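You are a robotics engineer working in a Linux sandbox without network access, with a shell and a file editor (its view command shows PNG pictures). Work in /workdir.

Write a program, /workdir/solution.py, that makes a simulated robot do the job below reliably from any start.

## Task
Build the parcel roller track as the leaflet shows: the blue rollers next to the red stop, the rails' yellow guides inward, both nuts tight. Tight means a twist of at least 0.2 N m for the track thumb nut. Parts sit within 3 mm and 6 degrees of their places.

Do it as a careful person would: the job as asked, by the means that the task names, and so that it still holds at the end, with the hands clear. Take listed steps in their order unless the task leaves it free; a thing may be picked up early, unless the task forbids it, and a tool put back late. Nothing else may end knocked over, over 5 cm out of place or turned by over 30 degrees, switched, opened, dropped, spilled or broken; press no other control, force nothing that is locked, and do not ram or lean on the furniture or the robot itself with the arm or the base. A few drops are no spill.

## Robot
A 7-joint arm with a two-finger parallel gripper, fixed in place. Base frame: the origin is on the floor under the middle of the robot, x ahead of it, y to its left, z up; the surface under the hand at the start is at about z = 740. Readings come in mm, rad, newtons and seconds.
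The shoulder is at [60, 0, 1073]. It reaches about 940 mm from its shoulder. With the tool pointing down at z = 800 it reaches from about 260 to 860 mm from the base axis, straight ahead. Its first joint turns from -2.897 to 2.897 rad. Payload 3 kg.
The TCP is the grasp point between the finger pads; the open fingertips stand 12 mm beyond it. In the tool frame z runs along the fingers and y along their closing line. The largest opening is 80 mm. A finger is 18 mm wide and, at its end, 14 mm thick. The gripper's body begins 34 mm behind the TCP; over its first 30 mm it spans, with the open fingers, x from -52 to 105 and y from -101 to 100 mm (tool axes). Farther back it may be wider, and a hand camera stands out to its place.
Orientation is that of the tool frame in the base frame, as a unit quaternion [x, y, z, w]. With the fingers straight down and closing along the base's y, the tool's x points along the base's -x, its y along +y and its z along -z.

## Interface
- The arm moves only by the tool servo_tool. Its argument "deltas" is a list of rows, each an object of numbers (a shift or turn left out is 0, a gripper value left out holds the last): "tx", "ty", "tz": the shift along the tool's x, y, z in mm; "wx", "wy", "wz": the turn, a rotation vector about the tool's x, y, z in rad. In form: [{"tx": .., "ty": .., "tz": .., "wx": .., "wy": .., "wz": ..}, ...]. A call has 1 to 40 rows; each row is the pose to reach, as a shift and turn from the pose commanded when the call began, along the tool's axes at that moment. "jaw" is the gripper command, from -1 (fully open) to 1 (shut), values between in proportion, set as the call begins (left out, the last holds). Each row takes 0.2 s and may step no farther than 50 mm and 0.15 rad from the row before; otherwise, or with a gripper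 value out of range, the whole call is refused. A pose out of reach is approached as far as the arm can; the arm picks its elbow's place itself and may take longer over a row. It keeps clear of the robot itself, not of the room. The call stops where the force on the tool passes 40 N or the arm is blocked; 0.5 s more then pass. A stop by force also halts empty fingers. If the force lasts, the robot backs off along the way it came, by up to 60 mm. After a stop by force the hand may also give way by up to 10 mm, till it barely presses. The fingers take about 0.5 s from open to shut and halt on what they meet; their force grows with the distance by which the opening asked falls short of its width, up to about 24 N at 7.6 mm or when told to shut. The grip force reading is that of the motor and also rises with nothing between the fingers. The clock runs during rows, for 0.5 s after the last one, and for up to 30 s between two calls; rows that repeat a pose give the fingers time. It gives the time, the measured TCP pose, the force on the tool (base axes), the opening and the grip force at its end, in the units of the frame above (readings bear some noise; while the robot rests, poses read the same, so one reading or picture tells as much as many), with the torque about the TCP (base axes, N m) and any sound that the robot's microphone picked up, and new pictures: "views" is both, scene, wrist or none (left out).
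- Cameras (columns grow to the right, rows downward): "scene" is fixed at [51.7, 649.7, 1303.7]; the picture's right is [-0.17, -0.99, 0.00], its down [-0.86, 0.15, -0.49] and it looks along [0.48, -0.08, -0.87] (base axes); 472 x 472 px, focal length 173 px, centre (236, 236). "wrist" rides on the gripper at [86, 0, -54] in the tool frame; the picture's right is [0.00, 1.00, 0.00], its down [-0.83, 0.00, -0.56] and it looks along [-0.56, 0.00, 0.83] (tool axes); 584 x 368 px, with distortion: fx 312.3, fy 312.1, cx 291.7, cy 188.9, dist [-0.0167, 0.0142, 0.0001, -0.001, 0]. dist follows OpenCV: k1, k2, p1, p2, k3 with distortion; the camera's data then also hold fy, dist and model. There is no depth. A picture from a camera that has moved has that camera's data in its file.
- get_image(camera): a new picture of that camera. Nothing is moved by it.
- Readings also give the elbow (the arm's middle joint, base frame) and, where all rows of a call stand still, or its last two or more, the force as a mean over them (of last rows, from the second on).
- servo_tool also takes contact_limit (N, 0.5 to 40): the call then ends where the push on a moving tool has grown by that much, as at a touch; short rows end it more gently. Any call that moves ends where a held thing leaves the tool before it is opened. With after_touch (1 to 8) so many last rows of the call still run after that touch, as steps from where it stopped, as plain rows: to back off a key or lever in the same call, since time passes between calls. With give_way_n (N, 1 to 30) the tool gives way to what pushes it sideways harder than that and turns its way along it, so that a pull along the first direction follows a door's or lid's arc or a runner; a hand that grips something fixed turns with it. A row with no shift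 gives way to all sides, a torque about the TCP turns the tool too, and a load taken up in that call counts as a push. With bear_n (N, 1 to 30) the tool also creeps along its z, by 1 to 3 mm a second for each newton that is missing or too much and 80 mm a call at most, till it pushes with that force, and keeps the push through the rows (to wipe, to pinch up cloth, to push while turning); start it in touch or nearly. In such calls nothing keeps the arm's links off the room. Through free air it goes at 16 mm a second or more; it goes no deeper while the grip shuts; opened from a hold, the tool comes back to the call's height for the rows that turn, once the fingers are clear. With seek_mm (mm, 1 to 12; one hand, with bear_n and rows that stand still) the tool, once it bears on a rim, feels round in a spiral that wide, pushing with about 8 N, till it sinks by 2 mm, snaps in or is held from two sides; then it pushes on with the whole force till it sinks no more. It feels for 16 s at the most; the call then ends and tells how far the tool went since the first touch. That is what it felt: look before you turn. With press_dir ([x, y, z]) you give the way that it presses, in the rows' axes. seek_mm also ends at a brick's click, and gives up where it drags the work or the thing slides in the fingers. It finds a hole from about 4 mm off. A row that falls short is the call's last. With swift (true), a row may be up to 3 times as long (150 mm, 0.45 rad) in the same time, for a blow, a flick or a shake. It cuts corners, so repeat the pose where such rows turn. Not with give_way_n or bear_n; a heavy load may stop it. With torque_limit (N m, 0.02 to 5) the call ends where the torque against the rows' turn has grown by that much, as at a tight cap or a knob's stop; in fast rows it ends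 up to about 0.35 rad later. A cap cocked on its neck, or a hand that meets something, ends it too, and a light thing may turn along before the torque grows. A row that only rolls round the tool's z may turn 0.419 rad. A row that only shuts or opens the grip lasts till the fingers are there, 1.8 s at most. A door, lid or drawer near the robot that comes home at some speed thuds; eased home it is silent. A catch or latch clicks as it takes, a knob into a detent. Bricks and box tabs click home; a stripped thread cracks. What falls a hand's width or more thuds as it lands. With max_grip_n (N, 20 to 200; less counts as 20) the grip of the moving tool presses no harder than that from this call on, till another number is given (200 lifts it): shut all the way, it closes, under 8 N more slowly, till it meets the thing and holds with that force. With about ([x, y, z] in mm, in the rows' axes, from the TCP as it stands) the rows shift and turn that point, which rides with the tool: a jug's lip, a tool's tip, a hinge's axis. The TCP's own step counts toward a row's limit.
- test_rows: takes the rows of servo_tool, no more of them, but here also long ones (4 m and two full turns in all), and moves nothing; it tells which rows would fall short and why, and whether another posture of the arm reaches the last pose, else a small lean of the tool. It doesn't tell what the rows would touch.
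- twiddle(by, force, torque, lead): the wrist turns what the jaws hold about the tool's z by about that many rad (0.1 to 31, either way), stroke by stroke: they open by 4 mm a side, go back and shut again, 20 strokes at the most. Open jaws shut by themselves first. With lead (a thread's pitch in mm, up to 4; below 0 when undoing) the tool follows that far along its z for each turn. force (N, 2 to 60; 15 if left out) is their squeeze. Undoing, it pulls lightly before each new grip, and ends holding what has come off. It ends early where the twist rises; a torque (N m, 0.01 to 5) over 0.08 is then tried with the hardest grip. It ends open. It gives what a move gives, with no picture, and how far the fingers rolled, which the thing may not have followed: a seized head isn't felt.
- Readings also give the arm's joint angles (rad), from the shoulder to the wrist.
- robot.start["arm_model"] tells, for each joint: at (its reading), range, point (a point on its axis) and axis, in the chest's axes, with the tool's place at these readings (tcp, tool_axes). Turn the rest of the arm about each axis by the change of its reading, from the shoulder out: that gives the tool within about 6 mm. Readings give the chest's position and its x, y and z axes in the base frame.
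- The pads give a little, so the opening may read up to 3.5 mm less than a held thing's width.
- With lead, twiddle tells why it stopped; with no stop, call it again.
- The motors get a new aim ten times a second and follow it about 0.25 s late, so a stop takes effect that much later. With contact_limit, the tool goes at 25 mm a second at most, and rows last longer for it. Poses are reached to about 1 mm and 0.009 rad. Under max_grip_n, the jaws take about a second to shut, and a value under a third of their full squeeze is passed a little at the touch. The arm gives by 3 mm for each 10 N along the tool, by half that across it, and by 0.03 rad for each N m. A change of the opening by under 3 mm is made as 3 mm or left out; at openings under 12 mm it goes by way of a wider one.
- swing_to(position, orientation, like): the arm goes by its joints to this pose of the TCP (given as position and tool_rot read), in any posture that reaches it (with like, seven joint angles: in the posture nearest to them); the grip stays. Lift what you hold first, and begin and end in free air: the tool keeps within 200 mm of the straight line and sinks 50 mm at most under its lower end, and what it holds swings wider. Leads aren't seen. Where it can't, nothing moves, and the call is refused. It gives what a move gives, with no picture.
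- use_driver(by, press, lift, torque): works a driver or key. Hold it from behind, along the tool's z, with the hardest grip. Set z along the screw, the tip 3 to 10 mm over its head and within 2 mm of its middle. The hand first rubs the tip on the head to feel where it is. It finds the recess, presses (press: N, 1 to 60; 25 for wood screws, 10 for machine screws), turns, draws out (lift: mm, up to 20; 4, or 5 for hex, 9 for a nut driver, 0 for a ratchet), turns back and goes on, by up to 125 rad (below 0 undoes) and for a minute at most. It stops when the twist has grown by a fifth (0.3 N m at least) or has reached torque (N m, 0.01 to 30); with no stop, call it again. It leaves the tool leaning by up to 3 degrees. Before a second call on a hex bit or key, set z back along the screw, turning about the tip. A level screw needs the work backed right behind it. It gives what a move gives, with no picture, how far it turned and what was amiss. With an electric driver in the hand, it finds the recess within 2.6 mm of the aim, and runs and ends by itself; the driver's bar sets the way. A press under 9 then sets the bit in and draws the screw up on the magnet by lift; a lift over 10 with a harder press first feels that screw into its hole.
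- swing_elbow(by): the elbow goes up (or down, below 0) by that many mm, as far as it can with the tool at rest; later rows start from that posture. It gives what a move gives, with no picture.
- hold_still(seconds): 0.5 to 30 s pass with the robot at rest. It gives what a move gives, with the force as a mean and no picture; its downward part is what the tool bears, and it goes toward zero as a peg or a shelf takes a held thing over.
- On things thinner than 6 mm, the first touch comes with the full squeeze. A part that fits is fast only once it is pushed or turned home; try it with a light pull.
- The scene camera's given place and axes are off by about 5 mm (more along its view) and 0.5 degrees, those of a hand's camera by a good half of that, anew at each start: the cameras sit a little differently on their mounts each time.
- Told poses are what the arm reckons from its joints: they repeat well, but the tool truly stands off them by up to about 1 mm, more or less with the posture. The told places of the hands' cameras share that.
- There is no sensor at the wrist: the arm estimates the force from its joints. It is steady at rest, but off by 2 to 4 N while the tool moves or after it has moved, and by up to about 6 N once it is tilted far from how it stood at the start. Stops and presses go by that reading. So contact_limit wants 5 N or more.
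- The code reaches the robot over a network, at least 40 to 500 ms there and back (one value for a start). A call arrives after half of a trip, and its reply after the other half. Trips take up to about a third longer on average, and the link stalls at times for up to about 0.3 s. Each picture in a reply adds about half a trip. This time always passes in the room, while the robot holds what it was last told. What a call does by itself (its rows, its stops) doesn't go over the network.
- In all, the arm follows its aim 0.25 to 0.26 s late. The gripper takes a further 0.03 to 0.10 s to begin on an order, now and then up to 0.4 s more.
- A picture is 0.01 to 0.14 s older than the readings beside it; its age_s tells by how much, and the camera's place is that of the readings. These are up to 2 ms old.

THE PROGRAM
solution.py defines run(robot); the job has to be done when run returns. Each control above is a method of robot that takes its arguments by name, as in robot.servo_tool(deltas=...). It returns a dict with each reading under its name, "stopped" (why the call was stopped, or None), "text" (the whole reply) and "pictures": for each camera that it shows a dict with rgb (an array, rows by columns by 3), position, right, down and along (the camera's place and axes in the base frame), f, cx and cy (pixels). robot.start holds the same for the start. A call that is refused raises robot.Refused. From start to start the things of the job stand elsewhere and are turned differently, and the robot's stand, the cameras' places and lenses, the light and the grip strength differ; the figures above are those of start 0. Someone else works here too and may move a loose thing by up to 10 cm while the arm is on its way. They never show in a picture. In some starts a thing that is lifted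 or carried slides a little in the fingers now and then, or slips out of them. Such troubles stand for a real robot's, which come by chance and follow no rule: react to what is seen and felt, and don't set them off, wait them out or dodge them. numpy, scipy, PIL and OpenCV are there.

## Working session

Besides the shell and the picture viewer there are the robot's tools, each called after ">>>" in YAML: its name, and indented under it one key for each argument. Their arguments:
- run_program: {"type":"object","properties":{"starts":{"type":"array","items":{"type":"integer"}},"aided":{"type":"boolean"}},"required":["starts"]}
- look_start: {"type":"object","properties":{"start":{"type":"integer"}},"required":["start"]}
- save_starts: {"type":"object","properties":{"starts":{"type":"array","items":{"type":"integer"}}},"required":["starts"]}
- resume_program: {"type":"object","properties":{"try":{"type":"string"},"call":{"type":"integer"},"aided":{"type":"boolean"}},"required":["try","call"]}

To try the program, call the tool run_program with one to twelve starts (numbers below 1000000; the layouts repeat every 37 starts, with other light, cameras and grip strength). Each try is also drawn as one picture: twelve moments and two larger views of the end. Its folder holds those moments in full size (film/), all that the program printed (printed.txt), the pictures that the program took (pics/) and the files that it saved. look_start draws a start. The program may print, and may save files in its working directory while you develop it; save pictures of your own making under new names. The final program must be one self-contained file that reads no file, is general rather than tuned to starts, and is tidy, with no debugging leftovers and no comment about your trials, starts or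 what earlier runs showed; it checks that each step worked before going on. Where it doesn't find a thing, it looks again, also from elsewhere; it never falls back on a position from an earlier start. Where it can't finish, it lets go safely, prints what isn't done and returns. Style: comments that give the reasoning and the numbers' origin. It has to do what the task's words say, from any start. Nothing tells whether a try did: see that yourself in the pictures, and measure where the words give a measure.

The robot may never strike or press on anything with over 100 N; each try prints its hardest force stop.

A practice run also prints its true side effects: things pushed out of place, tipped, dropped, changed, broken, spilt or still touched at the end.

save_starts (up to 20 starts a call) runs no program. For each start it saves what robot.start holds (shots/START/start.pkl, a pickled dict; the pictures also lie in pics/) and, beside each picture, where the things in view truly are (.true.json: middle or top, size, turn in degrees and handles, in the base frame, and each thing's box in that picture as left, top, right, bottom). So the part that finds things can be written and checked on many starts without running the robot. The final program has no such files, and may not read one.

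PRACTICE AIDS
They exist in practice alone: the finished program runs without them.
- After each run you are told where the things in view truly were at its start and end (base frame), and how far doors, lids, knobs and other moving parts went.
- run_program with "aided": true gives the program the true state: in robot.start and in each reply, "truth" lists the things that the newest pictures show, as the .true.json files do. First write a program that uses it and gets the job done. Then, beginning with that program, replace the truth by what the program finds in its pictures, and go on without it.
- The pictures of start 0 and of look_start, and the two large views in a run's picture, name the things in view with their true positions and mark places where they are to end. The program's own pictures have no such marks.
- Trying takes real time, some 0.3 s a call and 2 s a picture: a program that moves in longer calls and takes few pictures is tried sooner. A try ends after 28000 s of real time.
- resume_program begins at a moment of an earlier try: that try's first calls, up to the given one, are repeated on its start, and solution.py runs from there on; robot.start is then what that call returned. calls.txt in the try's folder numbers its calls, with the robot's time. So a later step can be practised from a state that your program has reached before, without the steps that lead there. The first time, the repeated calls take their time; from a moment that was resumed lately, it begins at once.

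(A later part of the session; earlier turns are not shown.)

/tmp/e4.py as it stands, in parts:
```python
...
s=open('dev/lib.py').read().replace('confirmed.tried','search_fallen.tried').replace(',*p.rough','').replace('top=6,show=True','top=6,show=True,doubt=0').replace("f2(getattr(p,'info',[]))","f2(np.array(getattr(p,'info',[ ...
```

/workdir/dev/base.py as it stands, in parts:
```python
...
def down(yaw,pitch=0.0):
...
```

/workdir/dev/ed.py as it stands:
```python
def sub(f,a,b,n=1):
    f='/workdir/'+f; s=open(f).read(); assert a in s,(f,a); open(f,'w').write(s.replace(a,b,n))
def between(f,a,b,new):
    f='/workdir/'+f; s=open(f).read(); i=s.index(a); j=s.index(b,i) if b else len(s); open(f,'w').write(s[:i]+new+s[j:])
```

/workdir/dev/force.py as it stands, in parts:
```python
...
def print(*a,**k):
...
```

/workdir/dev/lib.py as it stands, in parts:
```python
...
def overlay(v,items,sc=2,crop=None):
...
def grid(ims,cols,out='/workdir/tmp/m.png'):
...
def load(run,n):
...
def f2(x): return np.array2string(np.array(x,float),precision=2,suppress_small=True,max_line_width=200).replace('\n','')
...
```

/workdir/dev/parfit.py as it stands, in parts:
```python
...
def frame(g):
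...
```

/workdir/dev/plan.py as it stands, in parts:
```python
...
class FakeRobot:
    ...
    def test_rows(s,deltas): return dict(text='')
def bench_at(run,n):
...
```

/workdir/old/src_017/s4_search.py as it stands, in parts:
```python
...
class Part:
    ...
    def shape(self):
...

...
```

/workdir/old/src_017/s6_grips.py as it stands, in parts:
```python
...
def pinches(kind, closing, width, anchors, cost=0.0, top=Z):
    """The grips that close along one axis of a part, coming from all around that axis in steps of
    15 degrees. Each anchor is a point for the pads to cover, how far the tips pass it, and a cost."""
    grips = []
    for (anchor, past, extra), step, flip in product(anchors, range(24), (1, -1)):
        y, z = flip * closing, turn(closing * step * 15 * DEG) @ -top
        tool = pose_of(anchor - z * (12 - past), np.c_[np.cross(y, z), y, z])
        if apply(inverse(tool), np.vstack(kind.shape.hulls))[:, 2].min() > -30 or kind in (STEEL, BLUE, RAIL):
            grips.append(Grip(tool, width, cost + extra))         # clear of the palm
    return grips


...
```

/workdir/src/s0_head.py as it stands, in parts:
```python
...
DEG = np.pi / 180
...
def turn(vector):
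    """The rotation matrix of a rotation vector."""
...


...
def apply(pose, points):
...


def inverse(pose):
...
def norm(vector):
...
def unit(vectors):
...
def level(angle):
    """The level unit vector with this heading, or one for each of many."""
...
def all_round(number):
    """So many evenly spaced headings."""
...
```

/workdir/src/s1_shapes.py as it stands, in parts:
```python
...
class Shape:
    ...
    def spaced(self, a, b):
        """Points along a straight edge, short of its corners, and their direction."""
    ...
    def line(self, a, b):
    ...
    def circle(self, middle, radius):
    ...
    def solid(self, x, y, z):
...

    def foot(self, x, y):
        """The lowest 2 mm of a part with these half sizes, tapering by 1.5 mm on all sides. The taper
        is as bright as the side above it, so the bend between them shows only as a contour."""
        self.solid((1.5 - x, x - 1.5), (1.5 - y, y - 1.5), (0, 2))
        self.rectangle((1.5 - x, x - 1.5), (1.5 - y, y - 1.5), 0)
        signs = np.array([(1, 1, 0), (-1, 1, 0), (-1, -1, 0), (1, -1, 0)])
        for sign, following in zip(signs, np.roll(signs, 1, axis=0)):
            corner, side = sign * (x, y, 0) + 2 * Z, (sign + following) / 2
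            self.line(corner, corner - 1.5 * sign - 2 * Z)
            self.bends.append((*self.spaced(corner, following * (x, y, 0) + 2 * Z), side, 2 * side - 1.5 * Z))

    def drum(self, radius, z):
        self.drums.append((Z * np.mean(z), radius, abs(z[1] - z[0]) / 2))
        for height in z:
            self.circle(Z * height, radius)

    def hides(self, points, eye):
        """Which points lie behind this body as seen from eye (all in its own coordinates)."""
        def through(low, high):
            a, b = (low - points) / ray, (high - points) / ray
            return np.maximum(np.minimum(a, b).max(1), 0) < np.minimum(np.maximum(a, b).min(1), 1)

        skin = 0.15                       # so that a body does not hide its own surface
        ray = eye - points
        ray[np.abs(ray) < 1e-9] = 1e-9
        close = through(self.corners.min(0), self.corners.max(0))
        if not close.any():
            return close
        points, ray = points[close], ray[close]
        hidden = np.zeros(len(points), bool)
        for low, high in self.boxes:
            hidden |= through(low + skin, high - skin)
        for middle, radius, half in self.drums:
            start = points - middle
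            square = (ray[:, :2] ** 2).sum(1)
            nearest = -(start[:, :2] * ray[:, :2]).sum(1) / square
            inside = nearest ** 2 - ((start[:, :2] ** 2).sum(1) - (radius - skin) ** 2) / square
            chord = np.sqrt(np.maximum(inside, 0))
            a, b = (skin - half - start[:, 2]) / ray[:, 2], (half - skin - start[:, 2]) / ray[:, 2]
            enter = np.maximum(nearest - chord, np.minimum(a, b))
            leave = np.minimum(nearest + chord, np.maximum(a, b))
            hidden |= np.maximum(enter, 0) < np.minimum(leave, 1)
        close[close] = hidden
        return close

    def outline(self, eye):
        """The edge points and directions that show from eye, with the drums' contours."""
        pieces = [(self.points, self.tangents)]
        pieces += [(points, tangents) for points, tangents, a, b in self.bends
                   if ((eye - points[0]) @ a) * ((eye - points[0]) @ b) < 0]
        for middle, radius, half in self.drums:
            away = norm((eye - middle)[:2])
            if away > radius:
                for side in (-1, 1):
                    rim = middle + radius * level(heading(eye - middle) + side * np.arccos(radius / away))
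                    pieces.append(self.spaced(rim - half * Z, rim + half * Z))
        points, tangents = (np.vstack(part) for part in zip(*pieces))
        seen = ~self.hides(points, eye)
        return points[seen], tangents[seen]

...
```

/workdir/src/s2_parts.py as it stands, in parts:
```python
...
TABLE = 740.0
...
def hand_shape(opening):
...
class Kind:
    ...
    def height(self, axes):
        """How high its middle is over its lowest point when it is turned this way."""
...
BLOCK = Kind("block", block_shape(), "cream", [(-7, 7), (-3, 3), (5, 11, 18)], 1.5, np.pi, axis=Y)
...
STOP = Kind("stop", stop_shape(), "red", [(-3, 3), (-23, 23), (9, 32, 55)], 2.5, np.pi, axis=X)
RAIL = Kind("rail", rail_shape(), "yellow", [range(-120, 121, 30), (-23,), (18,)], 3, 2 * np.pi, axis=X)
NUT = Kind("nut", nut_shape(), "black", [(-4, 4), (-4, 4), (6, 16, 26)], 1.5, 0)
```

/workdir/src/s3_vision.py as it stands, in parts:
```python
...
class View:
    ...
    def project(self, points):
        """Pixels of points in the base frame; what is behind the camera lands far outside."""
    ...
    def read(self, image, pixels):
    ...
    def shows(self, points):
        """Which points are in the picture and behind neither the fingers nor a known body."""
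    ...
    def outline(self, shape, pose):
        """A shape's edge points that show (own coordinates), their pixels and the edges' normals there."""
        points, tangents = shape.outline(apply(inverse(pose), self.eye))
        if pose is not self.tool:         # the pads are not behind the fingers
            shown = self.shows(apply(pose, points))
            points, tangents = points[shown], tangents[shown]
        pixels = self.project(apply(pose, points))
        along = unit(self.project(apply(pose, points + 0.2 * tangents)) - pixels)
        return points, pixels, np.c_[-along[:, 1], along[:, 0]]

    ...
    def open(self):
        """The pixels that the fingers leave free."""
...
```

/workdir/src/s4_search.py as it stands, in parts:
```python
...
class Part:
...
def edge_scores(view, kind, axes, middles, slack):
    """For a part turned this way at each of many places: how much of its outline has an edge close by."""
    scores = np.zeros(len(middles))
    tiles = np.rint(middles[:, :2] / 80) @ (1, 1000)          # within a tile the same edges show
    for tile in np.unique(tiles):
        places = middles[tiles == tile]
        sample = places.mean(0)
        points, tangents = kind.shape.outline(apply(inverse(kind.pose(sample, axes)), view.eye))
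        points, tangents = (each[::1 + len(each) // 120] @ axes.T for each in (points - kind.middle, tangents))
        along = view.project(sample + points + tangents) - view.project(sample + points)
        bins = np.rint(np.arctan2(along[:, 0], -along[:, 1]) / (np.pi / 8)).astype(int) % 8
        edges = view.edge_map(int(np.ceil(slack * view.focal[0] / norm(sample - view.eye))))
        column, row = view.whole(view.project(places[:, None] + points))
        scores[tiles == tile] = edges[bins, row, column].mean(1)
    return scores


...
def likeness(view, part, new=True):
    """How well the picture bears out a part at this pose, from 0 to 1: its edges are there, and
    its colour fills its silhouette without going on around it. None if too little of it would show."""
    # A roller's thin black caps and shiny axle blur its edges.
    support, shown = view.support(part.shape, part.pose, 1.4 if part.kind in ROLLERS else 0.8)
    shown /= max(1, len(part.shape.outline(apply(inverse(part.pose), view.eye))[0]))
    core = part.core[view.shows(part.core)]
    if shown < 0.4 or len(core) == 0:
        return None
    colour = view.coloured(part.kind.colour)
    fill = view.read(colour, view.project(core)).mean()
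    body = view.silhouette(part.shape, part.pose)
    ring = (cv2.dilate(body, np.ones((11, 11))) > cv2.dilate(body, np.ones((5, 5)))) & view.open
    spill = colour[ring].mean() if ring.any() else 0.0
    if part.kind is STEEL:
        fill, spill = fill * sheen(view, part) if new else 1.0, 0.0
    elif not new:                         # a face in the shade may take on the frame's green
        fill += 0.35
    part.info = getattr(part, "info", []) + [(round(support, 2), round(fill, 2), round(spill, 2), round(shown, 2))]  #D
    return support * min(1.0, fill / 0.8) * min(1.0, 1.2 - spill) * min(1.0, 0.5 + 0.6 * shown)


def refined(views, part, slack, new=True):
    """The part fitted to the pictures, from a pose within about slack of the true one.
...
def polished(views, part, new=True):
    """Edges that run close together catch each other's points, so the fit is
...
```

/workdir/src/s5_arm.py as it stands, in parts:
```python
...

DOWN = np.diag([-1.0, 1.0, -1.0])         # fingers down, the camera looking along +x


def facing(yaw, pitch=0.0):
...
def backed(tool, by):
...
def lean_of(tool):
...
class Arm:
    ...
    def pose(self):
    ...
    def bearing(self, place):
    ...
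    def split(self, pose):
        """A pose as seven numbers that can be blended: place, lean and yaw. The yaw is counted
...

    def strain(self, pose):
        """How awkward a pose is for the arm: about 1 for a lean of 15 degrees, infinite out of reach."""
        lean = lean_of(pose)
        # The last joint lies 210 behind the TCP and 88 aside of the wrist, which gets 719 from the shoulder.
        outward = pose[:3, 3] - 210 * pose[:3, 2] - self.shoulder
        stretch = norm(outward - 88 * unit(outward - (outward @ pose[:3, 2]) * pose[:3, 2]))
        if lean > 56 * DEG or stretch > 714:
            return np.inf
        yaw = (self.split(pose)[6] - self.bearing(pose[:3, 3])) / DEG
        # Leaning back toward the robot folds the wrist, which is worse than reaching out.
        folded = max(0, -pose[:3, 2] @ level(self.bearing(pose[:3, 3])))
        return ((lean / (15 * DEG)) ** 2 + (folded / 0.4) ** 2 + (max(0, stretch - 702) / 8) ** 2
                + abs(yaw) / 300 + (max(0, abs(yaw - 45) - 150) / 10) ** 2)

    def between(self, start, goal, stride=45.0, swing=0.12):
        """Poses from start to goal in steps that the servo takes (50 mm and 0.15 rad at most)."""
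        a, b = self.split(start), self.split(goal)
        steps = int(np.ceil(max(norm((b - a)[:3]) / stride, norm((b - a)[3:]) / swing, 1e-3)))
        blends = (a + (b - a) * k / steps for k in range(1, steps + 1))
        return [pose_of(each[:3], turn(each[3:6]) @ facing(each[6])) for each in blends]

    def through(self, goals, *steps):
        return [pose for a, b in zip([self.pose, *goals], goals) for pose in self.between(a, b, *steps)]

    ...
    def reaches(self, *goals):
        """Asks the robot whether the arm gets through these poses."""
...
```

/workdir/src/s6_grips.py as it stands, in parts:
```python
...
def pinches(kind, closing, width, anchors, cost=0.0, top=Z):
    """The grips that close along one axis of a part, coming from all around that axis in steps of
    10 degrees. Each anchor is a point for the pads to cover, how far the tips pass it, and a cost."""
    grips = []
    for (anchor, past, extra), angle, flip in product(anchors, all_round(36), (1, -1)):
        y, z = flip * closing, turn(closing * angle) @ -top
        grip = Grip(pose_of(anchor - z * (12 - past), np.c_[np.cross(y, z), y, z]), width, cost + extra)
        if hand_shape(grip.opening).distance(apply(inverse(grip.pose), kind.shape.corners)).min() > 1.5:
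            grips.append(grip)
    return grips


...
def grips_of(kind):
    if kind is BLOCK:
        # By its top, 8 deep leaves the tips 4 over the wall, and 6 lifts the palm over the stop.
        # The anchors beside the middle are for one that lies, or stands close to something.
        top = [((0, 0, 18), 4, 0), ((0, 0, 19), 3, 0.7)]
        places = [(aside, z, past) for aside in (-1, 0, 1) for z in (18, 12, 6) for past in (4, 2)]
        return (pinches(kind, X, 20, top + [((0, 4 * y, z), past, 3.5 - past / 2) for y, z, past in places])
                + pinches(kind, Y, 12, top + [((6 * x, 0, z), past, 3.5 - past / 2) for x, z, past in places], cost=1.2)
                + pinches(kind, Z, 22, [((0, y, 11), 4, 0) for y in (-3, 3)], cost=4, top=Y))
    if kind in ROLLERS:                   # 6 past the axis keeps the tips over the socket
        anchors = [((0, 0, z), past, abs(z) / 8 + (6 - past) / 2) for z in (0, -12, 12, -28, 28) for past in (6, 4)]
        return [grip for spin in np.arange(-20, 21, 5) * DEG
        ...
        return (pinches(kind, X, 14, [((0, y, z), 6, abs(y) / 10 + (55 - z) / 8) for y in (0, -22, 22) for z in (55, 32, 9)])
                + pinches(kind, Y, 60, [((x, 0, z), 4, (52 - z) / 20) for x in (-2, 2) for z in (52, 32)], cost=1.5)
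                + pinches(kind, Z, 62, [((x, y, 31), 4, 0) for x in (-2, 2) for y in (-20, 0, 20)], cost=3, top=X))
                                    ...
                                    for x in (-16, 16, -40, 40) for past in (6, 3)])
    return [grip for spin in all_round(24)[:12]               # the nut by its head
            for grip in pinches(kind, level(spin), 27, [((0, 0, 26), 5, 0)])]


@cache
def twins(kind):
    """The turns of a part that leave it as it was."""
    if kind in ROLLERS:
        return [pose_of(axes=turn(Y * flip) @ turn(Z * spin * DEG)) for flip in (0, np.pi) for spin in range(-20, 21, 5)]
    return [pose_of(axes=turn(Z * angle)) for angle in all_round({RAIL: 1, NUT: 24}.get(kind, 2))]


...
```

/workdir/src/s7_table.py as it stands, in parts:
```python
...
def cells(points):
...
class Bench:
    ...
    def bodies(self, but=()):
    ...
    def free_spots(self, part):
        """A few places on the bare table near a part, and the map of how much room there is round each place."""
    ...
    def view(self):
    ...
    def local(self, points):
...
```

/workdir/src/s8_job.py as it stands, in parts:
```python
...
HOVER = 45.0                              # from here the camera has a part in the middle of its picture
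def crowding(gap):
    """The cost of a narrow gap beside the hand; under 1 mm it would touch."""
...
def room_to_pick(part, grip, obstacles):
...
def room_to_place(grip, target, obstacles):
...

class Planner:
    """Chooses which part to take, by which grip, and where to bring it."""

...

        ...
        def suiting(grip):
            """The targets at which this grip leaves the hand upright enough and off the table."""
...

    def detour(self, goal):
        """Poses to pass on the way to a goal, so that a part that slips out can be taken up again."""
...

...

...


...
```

```bash
cd /workdir && cat > tmp/e1.py <<'EOF'
exec(open('dev/ed.py').read())
between('src/s5_arm.py','    def strain(self, pose):','    def between(','''    def strain(self, pose):
        """How awkward a pose is for the arm: about 1 for a lean of 15 degrees, infinite out of reach.
        By the arm's model, upper arm and forearm are 327 and 393 long, and the last joint lies 88
        aside of the wrist and 207 behind the TCP."""
        lean, along = lean_of(pose), pose[:3, 2]
        outward = pose[:3, 3] - 207 * along - self.shoulder
        aside = unit(outward - (outward @ along) * along)
        wrist = outward - 88 * aside
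        stretch = norm(wrist)
        if lean > MOST_LEAN or not 200 < stretch < 714:
            return np.inf
        # Leaning outward unbends the wrist, which flips round once it is straight.
        at_wrist = np.arccos((393 ** 2 + stretch ** 2 - 327 ** 2) / (2 * 393 * stretch))
        bend = (np.arctan2(wrist @ aside, wrist @ along) - at_wrist) / DEG - 12
        # Leaning sideways swings the elbow out, and uses up some of the last joint's range.
        swing = abs(np.arcsin(np.cross(aside, along)[2])) / DEG
        yaw = (self.split(pose)[6] - self.bearing(pose[:3, 3])) / DEG
        if bend < 5:
            return np.inf
        return ((lean / (15 * DEG)) ** 2 + (max(0, stretch - 702) / 8) ** 2 + (max(0, 25 - bend) / 6) ** 2
                + (swing / 25) ** 2 + abs(yaw) / 300 + (max(0, abs(yaw - 45) + swing / 2 - 150) / 10) ** 2)

''')
sub('src/s5_arm.py','''DOWN = np.diag([-1.0, 1.0, -1.0])         # fingers down, the camera looking along +x
''','''DOWN = np.diag([-1.0, 1.0, -1.0])         # fingers down, the camera looking along +x
MOST_LEAN = 56 * DEG                      # beyond that the hand's body comes down among the parts
''')
sub('src/s6_grips.py','''    10 degrees. Each''','''    5 degrees. Each''')
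sub('src/s6_grips.py','all_round(36), (1, -1)','all_round(72), (1, -1)')
sub('src/s6_grips.py','''        anchors = [((0, 0, z), past, abs(z) / 8 + (6 - past) / 2) for z in (0, -12, 12, -28, 28) for past in (6, 4)]''',
'''        anchors = [((0, 0, z), past, abs(z) / 8 + (6 - past) ** 2 / 4) for z in (0, -12, 12, -28, 28) for past in (6, 4, 2)]''')
sub('src/s6_grips.py','for x in (-2, 2) for z in (52, 32)], cost=1.5)','for x in (-4, 0, 4) for z in (52, 32)], cost=1.5)')
between('src/s6_grips.py','    return [grip for spin in all_round(24)[:12]','\n\n@cache\ndef twins','''    return [grip for spin in all_round(24)[:12]               # the nut by its head; upside down, by its shank
            for width, z, cost in ((27, 26, 0), (18, 9, 2))
            for grip in pinches(kind, level(spin), width, [((0, 0, z), 5, 0)], cost)]
''')
between('src/s8_job.py','class Planner:','    def detour(','''def suiting(grip, poses):
    """Which of a part's poses leave the hand upright enough and off the table with this grip."""
    ups, heights = poses[:, 2, :3], poses[:, 2, 3]
    lowest = (apply(grip.pose, hand_shape(grip.opening).corners) @ ups.T).min(0) + heights
    return np.flatnonzero((-ups @ grip.pose[:3, 2] > np.cos(MOST_LEAN)) & (lowest > TABLE + 1))


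class Planner:
    """Chooses which part to take, by which grip, and where to bring it."""

    def __init__(self, arm, bench):
        self.arm, self.bench = arm, bench

    def cheapest(self, parts, poses, costs):
        """The best part, grip and one of the poses for it, with room for the hand at both ends; or None.
        The costs add up stage by stage, so that the slow checks are made for the best plans only."""
        arm, order, queue = self.arm, count(), []
        obstacles = cache(self.bench.obstacles)

        def push(cost, *plan):
            if cost < np.inf:
                heappush(queue, (cost, next(order), *plan))

        for part in parts:
            for grip in grips_of(part.kind):
                if -part.pose[2, :3] @ grip.pose[:3, 2] > np.cos(MOST_LEAN):
                    push(grip.cost + 3 * part.misses.count(grip) + len(part.misses) / 2, "reach", part, grip, None)
        refusals = 0
        while queue and refusals < 12:
            cost, _, stage, part, grip, target = heappop(queue)
            tool = part.pose @ grip.pose
            if stage == "reach" and len(suiting(grip, poses)):
                push(cost + arm.strain(tool), "pick", part, grip, None)
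            elif stage == "pick":
                cost += crowding(room_to_pick(part, grip, obstacles(part)))
                for k in suiting(grip, poses) if cost < np.inf else ():
                    push(cost + costs[k] + arm.strain(poses[k] @ grip.pose), "place", part, grip, poses[k])
            elif stage == "place":
                push(cost + crowding(room_to_place(grip, target, obstacles(part))), "arm", part, grip, target)
            elif stage == "arm":
                note(f"  plan cost {cost:.2f}", self.bench.local(part.middle), "->", self.bench.local(target[:3, 3]), "width", grip.width, "leans", [round(lean_of(p @ grip.pose) / DEG) for p in (part.pose, target)], "yaws", [round((arm.split(p @ grip.pose)[6] - arm.bearing(p[:3, 3])) / DEG) for p in (part.pose, target)], "room", room_to_pick(part, grip, obstacles(part)), room_to_place(grip, target, obstacles(part)), round(time.process_time()))  #D
                if cost < 4 or arm.reaches(backed(tool, HOVER), tool, target @ grip.pose):
                    return part, grip, target
                refusals += 1
        return None

    def to_seat(self, parts, seat):
        """At the seat the part has to be within 36 degrees of how it hangs, or the camera can't watch it go in."""
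        poses = self.bench.frame.pose @ seat.pose @ np.array(twins(seat.kind))
        return self.cheapest(parts, poses, np.zeros(len(poses)))

    def to_table(self, part):
        """The hand can tip a part by 90 degrees at best. So a fallen one is stood up on the table, or first
        laid on its side if it is upside down. Where there is no room for that, it is moved to where there is."""
        kind, axes = part.kind, part.pose[:3, :3]
        if axes[2, 2] < -0.7:
            stances = [(turn(axis * tilt * DEG), 0) for axis in (X, Y) for tilt in (-115, 115)]
        else:                             # blocks and nuts right themselves from up to 24 degrees, the stop from only 10
            tilts = (-15, -10, 10, 15) if kind in (BLOCK, NUT) else ()
            stances = [(kind.stance, 0)] + [(turn(axis * tilt * DEG), abs(tilt) - 9) for axis in (X, Y) for tilt in tilts]
        tipped, costs = self.on_table(part, stances)
        plan = self.cheapest([part], tipped, costs)
        if plan:
            return plan
        tipping = [grip for grip in grips_of(kind) if len(suiting(grip, tipped))]
        moved, costs = self.on_table(part, [(axes, 0)])
        obstacles = self.bench.obstacles(part)
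        return self.cheapest([part], moved, costs + [self.effort(Part(kind, pose), tipping, obstacles) for pose in moved])

    def effort(self, part, grips, obstacles):
        """The least cost of taking a part by one of these grips; 100 if there is no way."""
        least = 100
        for grip in grips:
            if len(suiting(grip, part.pose[None])) and (cost := grip.cost + self.arm.strain(part.pose @ grip.pose)) < least:
                least = min(least, cost + crowding(room_to_pick(part, grip, obstacles)))
        return least

    def on_table(self, part, stances):
        """Poses for a part on free spots of the table, and their costs."""
        kind, poses, costs = part.kind, [], []
        spots, space = self.bench.free_spots(part)
        for spot, (stance, cost), yaw in product(spots, stances, all_round(12)):
            poses.append(kind.pose(spot + Z * kind.height(stance), turn(Z * yaw) @ stance))
            free = space[cells(apply(poses[-1], kind.shape.corners))].min()
            costs.append(cost + 200 / free if free > 10 else np.inf)
        return np.array(poses), np.array(costs)

''')
EOF
python tmp/e1.py; cat > tmp/t6.py <<'EOF'
exec(open('/workdir/dev/plan.py').read())
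def note(*a): print(*[f2(x) if isinstance(x,np.ndarray) else round(x,1) if isinstance(x,float) else x for x in a]) if 'plan' in a[0] else None
for k in (BLOCK,STEEL,STOP,RAIL,NUT): t=time.time(); print(k.name,len(grips_of(k)),round(time.time()-t,1))
for run,n,kind in (('024_start14',61,BLOCK),('024_start16',110,BLOCK),('024_start12',85,BLOCK),('024_start17',109,STEEL),('024_start12',210,STOP),('024_start13',119,STOP),('024_start8',109,STOP),('024_start16',217,STOP),('024_start14',172,STOP)):
    b=bench_at(run,n); P=Planner(b.arm,b); ps=[x for x in b.loose if x.kind is kind]; p=min(ps,key=lambda x:x.pose[2,2]); t=time.time()
    seat=[s for s in b.seats if s.kind is kind and not s.part][-1]; print(run,kind.name,f2(p.pose[2,:3]))
    for _ in range(3):
        if P.to_seat([p],seat): break
        plan=P.to_table(p)
        if not plan: print('  NONE'); break
        p.pose=plan[2]; print('    up',f2(p.pose[2,:3]))
        if p.pose[2,2]>0.9: break
    print('  ',round(time.time()-t,1),'s')
EOF
python tmp/t6.py
```

```text
block 6048 1.4
steel roller 5017 4.9
stop 2304 0.5
rail 652 0.2
nut 2664 0.8
024_start14 block [ 0.02  1.   -0.02]
  plan cost 32.68 [ 202.84 -176.7     6.4 ] -> [ 190.68 -197.08    0.79] width 20 leans [21, 55] yaws [-87, 14] room 1.1 6.3 9
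    up [0.   0.26 0.97]
   0.3 s
024_start16 block [ 0.01  1.   -0.  ]
  plan cost 15.33 [ 199.95 -212.64    5.63] -> [ 204.94 -236.14    5.36] width 22 leans [9, 9] yaws [10, 43] room 4.0 3.7 14
    up [ 0.01  1.   -0.  ]
  plan cost 27.81 [ 215.66 -232.47    5.32] -> [ 183.39 -258.45   -0.08] width 20 leans [25, 55] yaws [134, 9] room 1.2 2.3 15
    up [0.   0.17 0.98]
   6.1 s
024_start12 block [-0.    1.   -0.03]
  plan cost 11.75 [-204.06 -150.59    6.47] -> [-204.74 -162.76    6.36] width 20 leans [2, 2] yaws [-89, -28] room 6.5 6.1 21
    up [-0.    1.   -0.03]
  plan cost 31.43 [-205.47 -151.45    6.06] -> [ 269.6  -182.84    0.9 ] width 20 leans [27, 50] yaws [152, -66] room 4.4 2.4 21
    up [0.   0.26 0.97]
   6.5 s
024_start17 steel roller [0. 1. 0.]
  plan cost 14.18 [-255.96  144.21   18.83] -> [-100.    0.   37.] width 26 leans [18, 11] yaws [63, -18] room 1.7 12.0 22
   0.7 s
024_start12 stop [ 1.   -0.02 -0.09]
  plan cost 20.44 [174.55  28.93  10.09] -> [ 210.7  -244.01   12.72] width 60 leans [5, 5] yaws [-77, -6] room 8.8 8.6 24
    up [ 1.   -0.02 -0.09]
  plan cost 27.71 [ 221.78 -214.13    9.86] -> [ 221.78 -214.13   -0.29] width 60 leans [50, 45] yaws [-5, 170] room 2.1 11.0 24
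    up [0. 0. 1.]
   2.2 s
024_start13 stop [1.   0.01 0.  ]
  plan cost 15.55 [249.04 -44.69   6.89] -> [ 243.47 -217.43    7.12] width 60 leans [5, 5] yaws [-39, -5] room 6.0 6.3 28
    up [1.   0.01 0.  ]
  plan cost 24.53 [ 251.31 -186.4     7.23] -> [129.5   0.    6. ] width 60 leans [50, 40] yaws [-6, 86] room 1.6 12.0 28
   3.0 s
024_start8 stop [ 1.  0. -0.]
  plan cost 23.73 [188.8  106.62   7.15] -> [ 192.89 -213.99    6.78] width 62 leans [10, 10] yaws [60, 31] room 3.8 3.5 31
    up [ 1.  0. -0.]
  plan cost 26.66 [ 220.26 -197.41    6.71] -> [129.5  -0.    6. ] width 60 leans [40, 50] yaws [-59, 84] room 2.1 7.5 31
   2.0 s
024_start16 stop [ 1.   -0.    0.01]
  plan cost 33.00 [231.18 -58.36   7.04] -> [-210.86  -84.33   -1.2 ] width 60 leans [40, 50] yaws [-21, 143] room 1.0 1.0 32
    up [0. 0. 1.]
   0.2 s
024_start14 stop [ 1.    0.01 -0.01]
  plan cost 17.63 [183.15  34.08   7.49] -> [ 291.35 -160.47    7.62] width 60 leans [1, 1] yaws [92, 13] room 7.0 6.9 34
    up [ 1.    0.01 -0.01]
  plan cost 26.54 [ 293.06 -128.51    7.4 ] -> [ 293.06 -128.51    0.01] width 60 leans [45, 45] yaws [13, 175] room 1.2 11.0 34
    up [0. 0. 1.]
   2.5 s
```

```bash
cd /workdir && cat > tmp/e1.py <<'EOF'
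exec(open('dev/ed.py').read())
sub('src/s8_job.py','''def suiting(grip, poses):
    """Which of a part's poses leave the hand upright enough and off the table with this grip."""''','''def suiting(grip, poses, lean=MOST_LEAN):
    """Which of a part's poses leave the hand within this lean and off the table, given the grip."""''')
sub('src/s8_job.py','> np.cos(MOST_LEAN)) & (lowest','> np.cos(lean)) & (lowest')
sub('src/s8_job.py','def cheapest(self, parts, poses, costs):','def cheapest(self, parts, poses, costs, lean=MOST_LEAN):')
sub('src/s8_job.py','len(suiting(grip, poses)):','len(suiting(grip, poses, lean)):')
sub('src/s8_job.py','for k in suiting(grip, poses) if','for k in suiting(grip, poses, lean) if')
sub('src/s8_job.py','''        """At the seat the part has to be within 36 degrees of how it hangs, or the camera can't watch it go in."""''','''        """There the hand leans by 36 degrees at most, so that the camera sees enough of the frame."""''')
sub('src/s8_job.py','np.zeros(len(poses)))','np.zeros(len(poses)), 36 * DEG)')
EOF
python tmp/e1.py; grep -h -A7 "leans (5[0-9] 30)" runs/024_start{8,9,13,15}/log.txt | grep "plan cost\|press\|shut\|in hand" | sed 's/\[p[0-9]*\]//g; s/plan cost.*width/w/' | cut -c1-100 | head -48
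```

```text
  w 20 leans (51 30) yaws (95 15) room 1.82 11.33 99
  shut None 18.90 [0.82 -0.01 -0.04]
  in hand [-0.19 0.12 -0.36] [0.06 0.72 0.46] 0.84
  press 0.76 [1.30 0.70 -1.80]
  w 20 leans (51 30) yaws (-95 -11) room 1.85 11.33 110
  shut None 18.90 [0.16 -0.32 -0.54]
  w 20 leans (51 30) yaws (-92 -4) room 1.47 11.33 124
  shut None 19.30 [0.34 -0.12 0.50]
  in hand [0.47 -0.04 0.04] [-0.31 -1.80 0.49] 0.94
  press -0.56 [0.50 2.00 2.70]
  w 20 leans (51 30) yaws (-86 18) room 1.70 11.33 150
  shut None 18.90 [-1.02 -0.58 -0.50]
  in hand [-0.10 -0.07 0.33] [-0.24 0.39 0.30] 0.89
  press 0.02 [1.30 1.50 2.10]
  w 12 leans (50 30) yaws (-113 -10) room 3.09 4.73 51
  shut None 11.80 [0.29 -0.25 0.83]
  in hand NONE 0.45
  press 0.04 [0.70 0.60 0.00]
  w 20 leans (50 30) yaws (-48 -4) room 1.45 11.33 75
  shut None 19.40 [-0.15 0.31 0.82]
  w 12 leans (50 30) yaws (76 24) room 6.38 10.64 101
  shut None 11.40 [-0.21 -0.47 0.39]
  in hand [0.15 0.03 -2.53] [0.09 -0.50 -0.03] 0.71
  press 0.18 [0.10 0.70 -0.40]
  w 20 leans (51 30) yaws (-87 -7) room 1.73 11.33 115
  shut None 18.60 [-0.06 0.07 -0.41]
  in hand [0.48 -0.10 -0.37] [0.18 -1.67 -0.63] 0.85
  press 2.40 [-0.10 1.00 -0.90]
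  w 20 leans (50 30) yaws (-94 -9) room 1.30 11.33 139
  shut None 18.60 [-0.32 -0.25 0.03]
  in hand [0.40 -0.04 -0.52] [0.33 -1.40 -0.45] 0.87
  press 0.28 [0.40 0.80 -0.70]
  w 20 leans (51 30) yaws (-135 -8) room 1.91 11.33 90
  shut None 18.90 [-0.07 -0.06 0.11]
  in hand [0.44 0.05 -0.42] [0.11 -1.64 0.01] 0.92
  press 0.20 [0.90 0.80 2.30]
  w 20 leans (51 30) yaws (-102 -8) room 2.06 11.33 149
  shut None 18.90 [-0.26 0.50 0.02]
  in hand [0.48 0.04 0.02] [0.17 -1.73 0.11] 0.96
  press 0.16 [-1.60 -1.20 4.10]
  w 20 leans (51 30) yaws (98 -9) room 2.17 5.43 172
  shut None 19.20 [-0.59 -0.20 0.66]
  in hand [0.49 -0.08 -0.04] [-0.04 -2.89 -0.60] 0.78
  press 0.15 [-0.50 -0.10 4.00]
```

```bash
cd /workdir && awk '/block at -50 in the near/{f=1} /steel roller at 0/{f=0} f' runs/024_start17/log.txt | grep -v "press\|  down\|  frame \|test_rows" | sed 's/\(\[p[0-9]*\]\)\(\[p[0-9]*\]\)*\(\[p[0-9]*\]\)/\1..\3/' | cut -c1-200 | head -70
```

```text
block at -50 in the near wall 227.50 37
  plan cost 2.44 [327.96 -97.45 11.02] -> [-50.00 -64.00 20.00] width 20 leans (0 0) yaws (-15 -16) room 2.63 6.00 38
[p32]  hover [-0.34 0.06 0.00] 1.66 ()
  shut None 19.00 [0.24 -0.31 -0.10]
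  FORCED block
  DROP block [-6.35 -66.21 78.78]
[p33]..[p35]  hunt block 0 [-6.35 -66.21 19.69] 39
  new block [-41.10 -29.26 16.92] up [-0.01 0.02 -1.00] 0.73 ((0.69 1.00 0.00 1.00) (0.74 1.00 0.00 1.00) (0.74 1.00 0.00 1.00))
  plan cost 2.76 [181.74 -96.27 11.02] -> [-50.00 -64.00 20.00] width 20 leans (0 0) yaws (1 -16) room 2.00 6.00 51
[p36]  hover [0.18 -0.31 0.00] 1.85 ()
   stop: stopped in row 1: the force on the tool changed by as much as was aske ()
  shut False 19.00 [-0.55 -0.29 -1.00]
[p37]  in hand [-0.12 -0.18 1.19] [-0.47 0.39 0.68] 0.90
   stop: stopped in row 2: the force on the tool changed by as much as was aske ()
  blocked 7.66 [-1.90 0.60 1.60]
   stop: stopped in row 5: it sank and bears again, or is held from two sides;  ()
[p38]  inspect 0.92 ((0.97 1.35 0.20 0.76))
  off seat [0.76 -0.56 0.00] 0.53
block at 50 in the near wall 298.20 52
  plan cost 2.73 [176.75 -44.16 11.01] -> [50.00 -64.00 20.00] width 20 leans (0 0) yaws (2 -7) room 2.00 6.00 53
[p39]  hover [-0.43 -0.03 0.00] 1.94 ()
   stop: stopped in row 1: the force on the tool changed by as much as was aske ()
  shut False 19.00 [0.56 0.34 -1.10]
[p40]  in hand [-0.23 -0.17 0.45] [-0.26 0.70 0.54] 0.91
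[p41]  inspect 0.94 ((0.99 1.35 0.00 0.76))
  off seat [0.27 0.07 0.00] 0.19
block at -100 in the near wall 316.30 53
  plan cost 2.74 [327.66 -142.80 11.06] -> [-100.00 -64.00 20.00] width 12 leans (0 0) yaws (79 69) room 12.00 4.00 54
[p42]  hover [-0.19 0.27 0.00] 1.86 ()
  shut None 11.70 [0.01 -0.04 0.50]
  FORCED block
  DROP block [18.42 -87.36 80.80]
[p43]..[p45]  hunt block 0 [18.42 -87.36 19.73] 55
[p46]..[p48]  hunt block 1 [18.42 -87.36 19.73] 60
  new block [-4.59 -224.11 9.13] up [0.01 1.00 -0.05] 0.75 ((0.82 1.00 0.01 0.59) (0.82 1.00 0.17 0.83) (0.89 1.00 0.36 0.85))
  plan cost 6.31 [-41.45 -29.43 16.96] -> [270.32 -174.70 21.94] width 20 leans (1 1) yaws (-6 -93) room 12.00 6.87 97
[p49]  hover [0.00 0.00 0.00] 0 ()
[p50]..[p52]  hunt block 0 [-41.45 -29.43 19.73] 99
  new block [-41.44 -29.24 17.09] up [0.01 -0.01 -1.00] 0.63 ((0.62 1.00 0.00 1.00) (0.69 1.00 0.00 1.00) (0.57 1.00 0.00 1.00))
  TROUBLE things are no longer where they were
  plan cost 9.87 [-4.59 -224.11 9.13] -> [215.87 -213.37 7.04] width 20 leans (3 3) yaws (-54 97) room 1.01 2.44 110
[p53]  hover [0.00 0.00 0.00] 0 ()
[p54]..[p56]  hunt block 0 [-4.59 -224.11 19.73] 111
  new block [-4.51 -223.32 9.98] up [0.01 1.00 -0.01] 0.83 ((0.86 1.00 0.04 1.00) (0.79 1.00 0.02 0.88) (0.85 1.00 0.07 1.00))
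  TROUBLE things are no longer where they were
  plan cost 6.31 [-41.44 -29.24 17.09] -> [270.39 -174.74 21.89] width 20 leans (1 1) yaws (-6 -93) room 12.00 7.09 127
[p57]  hover [-0.11 -0.71 0.00] 1.47 ()
  shut None 19.40 [0.04 -0.84 0.15]
[p58]  in hand [0.27 -0.05 0.53] [0.05 -1.28 0.00] 0.83
[p59]..[p61]  hunt block 0 [270.49 -174.88 19.73] 129
  new block [270.99 -174.75 11.18] up [-0.00 -0.01 -1.00] 0.65 ((0.68 1.00 0.00 1.00) (0.67 1.00 0.00 1.00) (0.60 1.00 0.00 1.00))
  plan cost 9.48 [-4.51 -223.32 9.98] -> [193.37 -210.79 6.10] width 20 leans (1 1) yaws (-54 -87) room 1.13 2.68 138
[p62]  hover [0.17 -0.16 0.00] 1.70 ()
  shut None 19.60 [0.47 -0.69 -0.34]
[p63]  in hand [-0.21 -0.06 0.38] [-0.25 1.15 0.36] 0.63
[p64]..[p66]  hunt block 0 [204.63 -212.12 19.73] 140
  new block [204.37 -212.08 5.86] up [-0.01 1.00 -0.02] 0.83 ((0.84 1.00 0.00 1.00) (0.90 1.00 0.00 1.00) (0.76 1.00 0.00 1.00))
  plan cost 23.96 [270.13 -175.17 11.18] -> [284.76 -176.21 9.46] width 20 leans (50 30) yaws (-92 87) room 7.27 3.03 151
[p67]  hover [0.68 -0.62 0.00] 1.33 ()
  shut None 19.40 [0.01 0.63 0.76]
[p68]  in hand [-0.38 0.33 0.12] [0.13 1.92 0.00] 0.63
[p69]..[p71]  hunt block 0 [274.48 -171.87 19.73] 152
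  new block [273.43 -172.01 5.81] up [0.00 1.00 -0.02] 0.87 ((0.98 1.00 0.00 1.00) (0.89 1.00 0.00 1.00) (0.74 1.00 0.00 1.00))
  plan cost 25.31 [204.24 -212.26 5.86] -> [203.86 -213.93 0.51] width 20 leans (51 30) yaws (-87 -11) room 1.59 11.33 163
[p72]  hover [0.33 -0.18 0.00] 1.72 ()
  shut None 19.40 [0.14 -0.05 0.28]
[p73]  in hand [0.20 -0.01 0.21] [0.29 -0.77 -0.16] 0.76
[p74]..[p76]  hunt block 0 [204.63 -212.12 19.73] 164
  new block [204.30 -213.79 10.79] up [0.01 -0.00 1.00] 0.89 ((0.97 1.00 0.00 1.00) (0.89 1.00 0.00 1.00) (0.81 1.00 0.00 1.00))
  plan cost 2.65 [204.30 -213.79 10.79] -> [-100.00 -64.00 20.00] width 20 leans (0 0) yaws (-11 -21) room 12.00 4.00 174
```

```bash
cd /workdir && cat > tmp/t4.py <<'EOF'
exec(open('/workdir/dev/lib.py').read())
ims=[]
for n,loc in ((49,(-41,-29,17)),(50,(-41,-29,17)),(51,(-41,-29,17)),(60,(271,-175,11)),(53,(-4.6,-224,9)),(85,(274,-172,6)),(57,(-41,-29,17)),(67,(271,-175,11))):
    v=load('024_start17',n); src=v if n!=60 and n not in (50,51) else load('024_start17',{60:62,50:53,51:53}[n]); w=apply(v.bodies[0].pose,loc)
    p=min(src.bodies[2:],key=lambda b:norm(b.middle-w)); v.screens=[(b.shape,b.pose) for b in v.bodies if norm(b.middle-w)>8]
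    a=refined([v],p,1.5,new=False); c=polished([v],a,new=False); print(n,round(a.score,2),round(c.score,2),c.info,f2(c.middle-p.middle),v.shows(p.core).mean())
    ims.append(overlay(v,[(c.shape,c.pose)],3 if n in (49,53,85,57,67) else 6,(p.middle,190)))
grid(ims,4)
EOF
python tmp/t4.py
```

```text
49 0.58 0.58 [(0.58, np.float64(1.35), np.float64(0.09), 0.98)] [ 0.12 -0.15  0.  ] 1.0
50 0.59 0.59 [(0.59, np.float64(1.35), np.float64(0.0), 1.0)] [-0.17  0.04  0.  ] 1.0
51 0.62 0.62 [(0.62, np.float64(1.35), np.float64(0.0), 1.0)] [-0.09 -0.16  0.  ] 1.0
60 0.69 0.69 [(0.69, np.float64(1.35), np.float64(0.0), 1.0)] [-0.27 -0.16  0.  ] 1.0
53 0.59 0.6 [(0.62, np.float64(1.35), np.float64(0.02), 0.76)] [0.71 0.45 0.  ] 0.9166666666666666
85 0.58 0.59 [(0.59, np.float64(1.35), np.float64(0.0), 1.0)] [-0.33  0.61  0.  ] 1.0
57 0.69 0.69 [(0.69, np.float64(1.35), np.float64(0.1), 0.98)] [-0.11 -0.71  0.  ] 1.0
67 0.64 0.64 [(0.64, np.float64(1.35), np.float64(0.0), 1.0)] [ 0.68 -0.62  0.  ] 1.0
```

View /workdir/tmp/m.png

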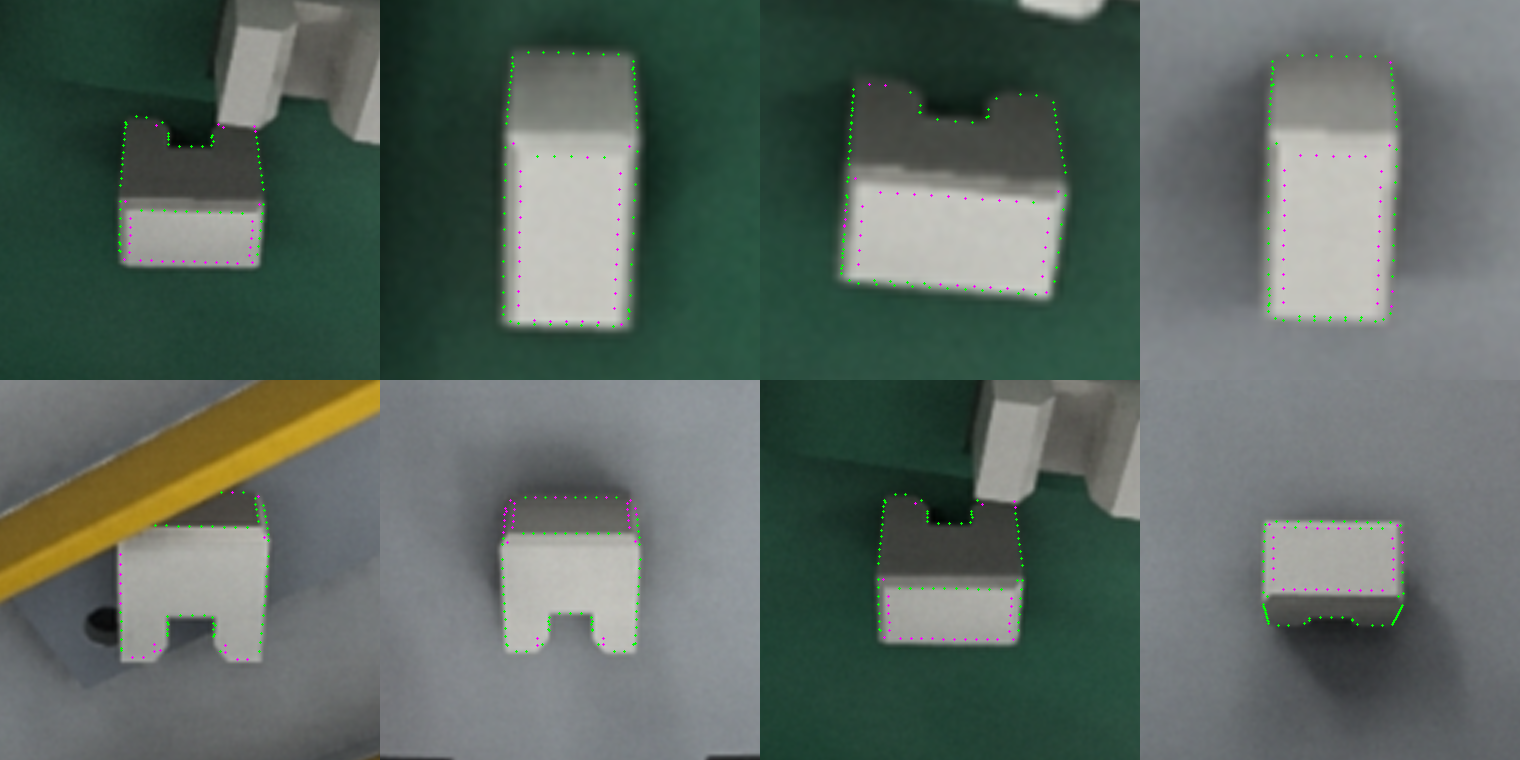

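```bash
cd /workdir && cat > tmp/e1.py <<'EOF'
exec(open('dev/ed.py').read())
between('src/s1_shapes.py','    def foot(self','    def drum(','''    def foot(self, x, y):
        """The lowest 2 mm of a part with these half sizes, tapering by 1.5 mm on all sides."""
        self.solid((1.5 - x, x - 1.5), (1.5 - y, y - 1.5), (0, 2))
        signs = np.array([(1, 1, 0), (-1, 1, 0), (-1, -1, 0), (1, -1, 0)])
        upper, lower = signs * (x, y, 0) + 2 * Z, signs * (x - 1.5, y - 1.5, 0)
        for k in range(4):
            side = (signs[k] + signs[k - 1]) / 2
            taper = unit(2 * side - 1.5 * Z)
            self.line(upper[k], lower[k])
            self.bends.append((*self.spaced(upper[k], upper[k - 1]), np.array([side, taper])))
            self.bends.append((*self.spaced(lower[k], lower[k - 1]), np.array([taper, -Z])))

''')
between('src/s1_shapes.py','    def outline(self, eye):','        for middle, radius, half in self.drums:\n            away','''    def outline(self, pose, eye):
        """The edge points and directions (own coordinates) that show from eye, with the drums' contours."""
        pieces, eye = [(self.points, self.tangents)], apply(inverse(pose), eye)
        for points, tangents, faces in self.bends:
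            # A slight bend shows only as a contour, or where the light from above falls mostly on one side of it.
            if np.prod(faces @ (eye - points[0])) < 0 or np.ptp(np.maximum(faces @ pose[2, :3], 0)) > 0.5:
                pieces.append((points, tangents))
''')
sub('src/s3_vision.py','shape.outline(apply(inverse(pose), self.eye))','shape.outline(pose, self.eye)')
sub('src/s4_search.py','kind.shape.outline(apply(inverse(kind.pose(sample, axes)), view.eye))','kind.shape.outline(kind.pose(sample, axes), view.eye)')
sub('src/s4_search.py','part.shape.outline(apply(inverse(part.pose), view.eye))','part.shape.outline(part.pose, view.eye)')
EOF
python tmp/e1.py; grep -n "\.outline(" src/*.py dev/*.py | cut -c1-150; python tmp/t4.py
```

```text
src/s3_vision.py:93:        points, tangents = shape.outline(pose, self.eye)
src/s3_vision.py:192:        points, pixels, normals = self.outline(shape, pose)
src/s3_vision.py:202:        _, pixels, normals = self.outline(shape, pose)
src/s4_search.py:36:        points, tangents = kind.shape.outline(kind.pose(sample, axes), view.eye)
src/s4_search.py:162:    shown /= max(1, len(part.shape.outline(part.pose, view.eye)[0]))
src/s4_search.py:256:            sum(len(view.outline(part.shape, part.pose)[0]) for view in views)))
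dev/lib.py:8:        _,px,n=v.outline(sh,po)
dev/lib.py:35:        print('--' if p is None else ' '.join([f2(apply(inverse(fr.pose),p.middle)),'up',f2(p.pose[2,:3]),f2([p.score]),f2(np.array(geta
dev/parfit.py:49:                    s.hides=lambda a,b:np.zeros(len(a),bool); return s.outline(eye)[0]
49 0.76 0.76 [(0.76, np.float64(1.35), np.float64(0.09), 1.0)] [0.59 0.74 0.  ] 1.0
50 0.79 0.79 [(0.79, np.float64(1.35), np.float64(0.0), 1.0)] [-0.17  0.04  0.  ] 1.0
51 0.77 0.77 [(0.77, np.float64(1.35), np.float64(0.0), 1.0)] [-0.07 -0.17  0.  ] 1.0
60 0.85 0.85 [(0.85, np.float64(1.35), np.float64(0.0), 1.0)] [-0.34 -0.21  0.  ] 1.0
53 0.72 0.73 [(0.75, np.float64(1.35), np.float64(0.02), 0.79)] [0.74 0.43 0.  ] 0.9166666666666666
85 0.62 0.62 [(0.62, np.float64(1.35), np.float64(0.0), 1.0)] [-0.32  0.64  0.  ] 1.0
57 0.83 0.83 [(0.83, np.float64(1.35), np.float64(0.09), 1.0)] [0.35 0.11 0.  ] 1.0
67 0.76 0.76 [(0.76, np.float64(1.35), np.float64(0.0), 1.0)] [ 0.69 -0.63  0.  ] 1.0
```

View /workdir/tmp/m.png

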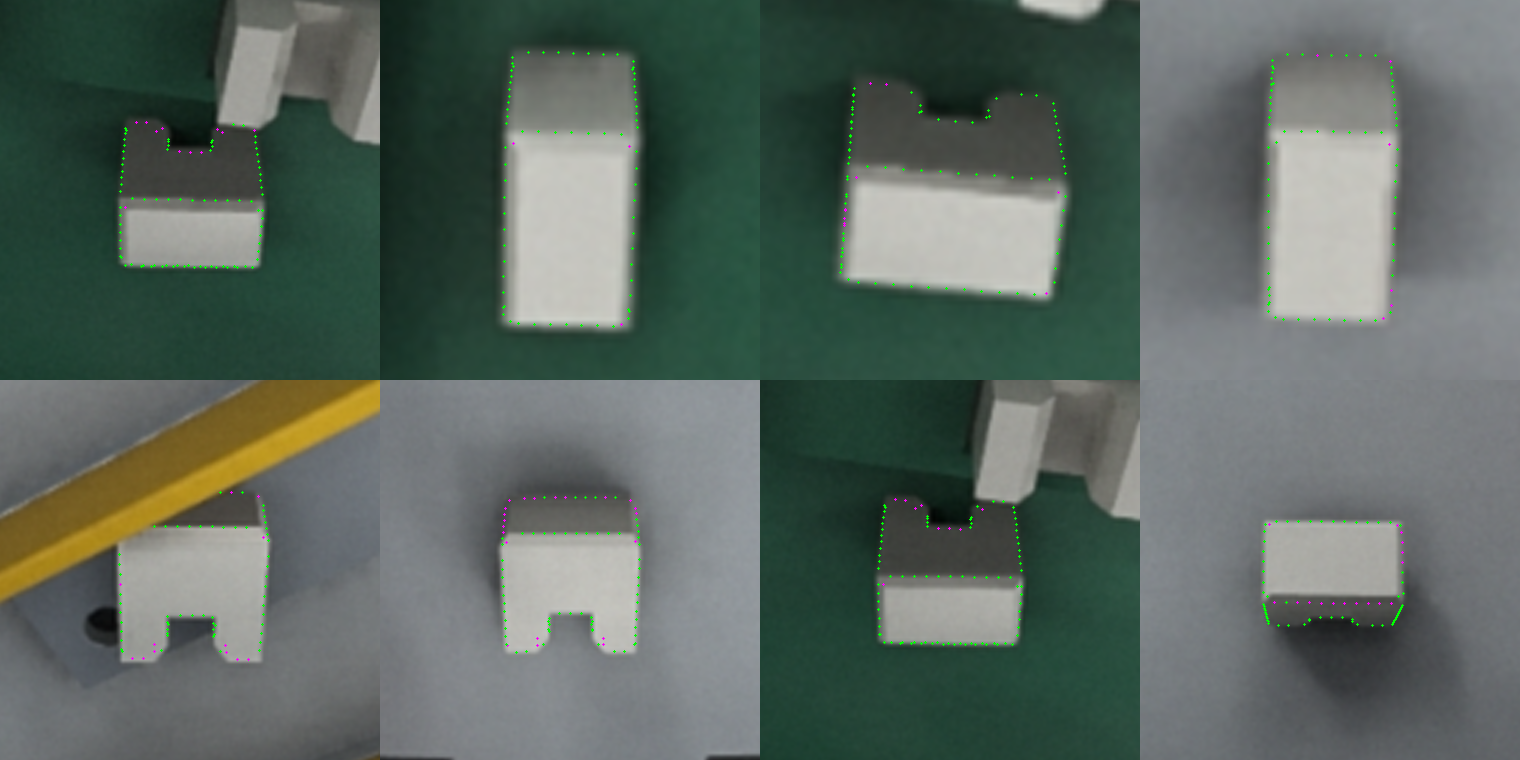

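```bash
cd /workdir && cat > tmp/t4.py <<'EOF'
exec(open('/workdir/dev/lib.py').read())
ims=[]
# rectified faces of flat-lying blocks at hover pictures
import re
cases=[]
for run in ('024_start17','024_start12','024_start14','024_start16'):
    L=open(f'/workdir/runs/{run}/log.txt').read()
    ms=re.findall(r'plan cost [\d.]+ \[(.*?)\] -> .*? width 20 leans \([0-3] [0-3]\).*\n.*test_rows.*\n\[p(\d+)\]',L)
    cases+=[(run,int(n),np.array(l.split(),float)) for l,n in ms if 5<float(l.split()[2])<7][:2]
for run,n,loc in cases:
    v=load(run,n); w=apply(v.bodies[0].pose,loc); p=min(v.bodies[2:],key=lambda b:norm(b.middle-w))
    c=polished([v],refined([v],p,1.5,new=False),new=False); s=np.sign(c.pose[2,1])
    g=np.mgrid[25:-3:-0.07,-14:14:0.07]; pts=np.dstack([g[1],0*g[0]+6*s,g[0]])
    im=cv2.remap(v.rgb[:,:,::-1].astype('u1'),v.project(apply(c.pose,pts)).astype('f4'),None,cv2.INTER_CUBIC)
    for x,z in [(10,2),(10,22),(5.25,22),(3.35,19),(3.35,14),(8.5,0),(3.35,20)]:
        for k in (-1,1): cv2.circle(im,(int((k*x+14)/0.07),int((25-z)/0.07)),2,(0,0,255),-1)
    ims.append(im)
grid(ims,4)
EOF
python tmp/t4.py
```

```text
(no output)
```

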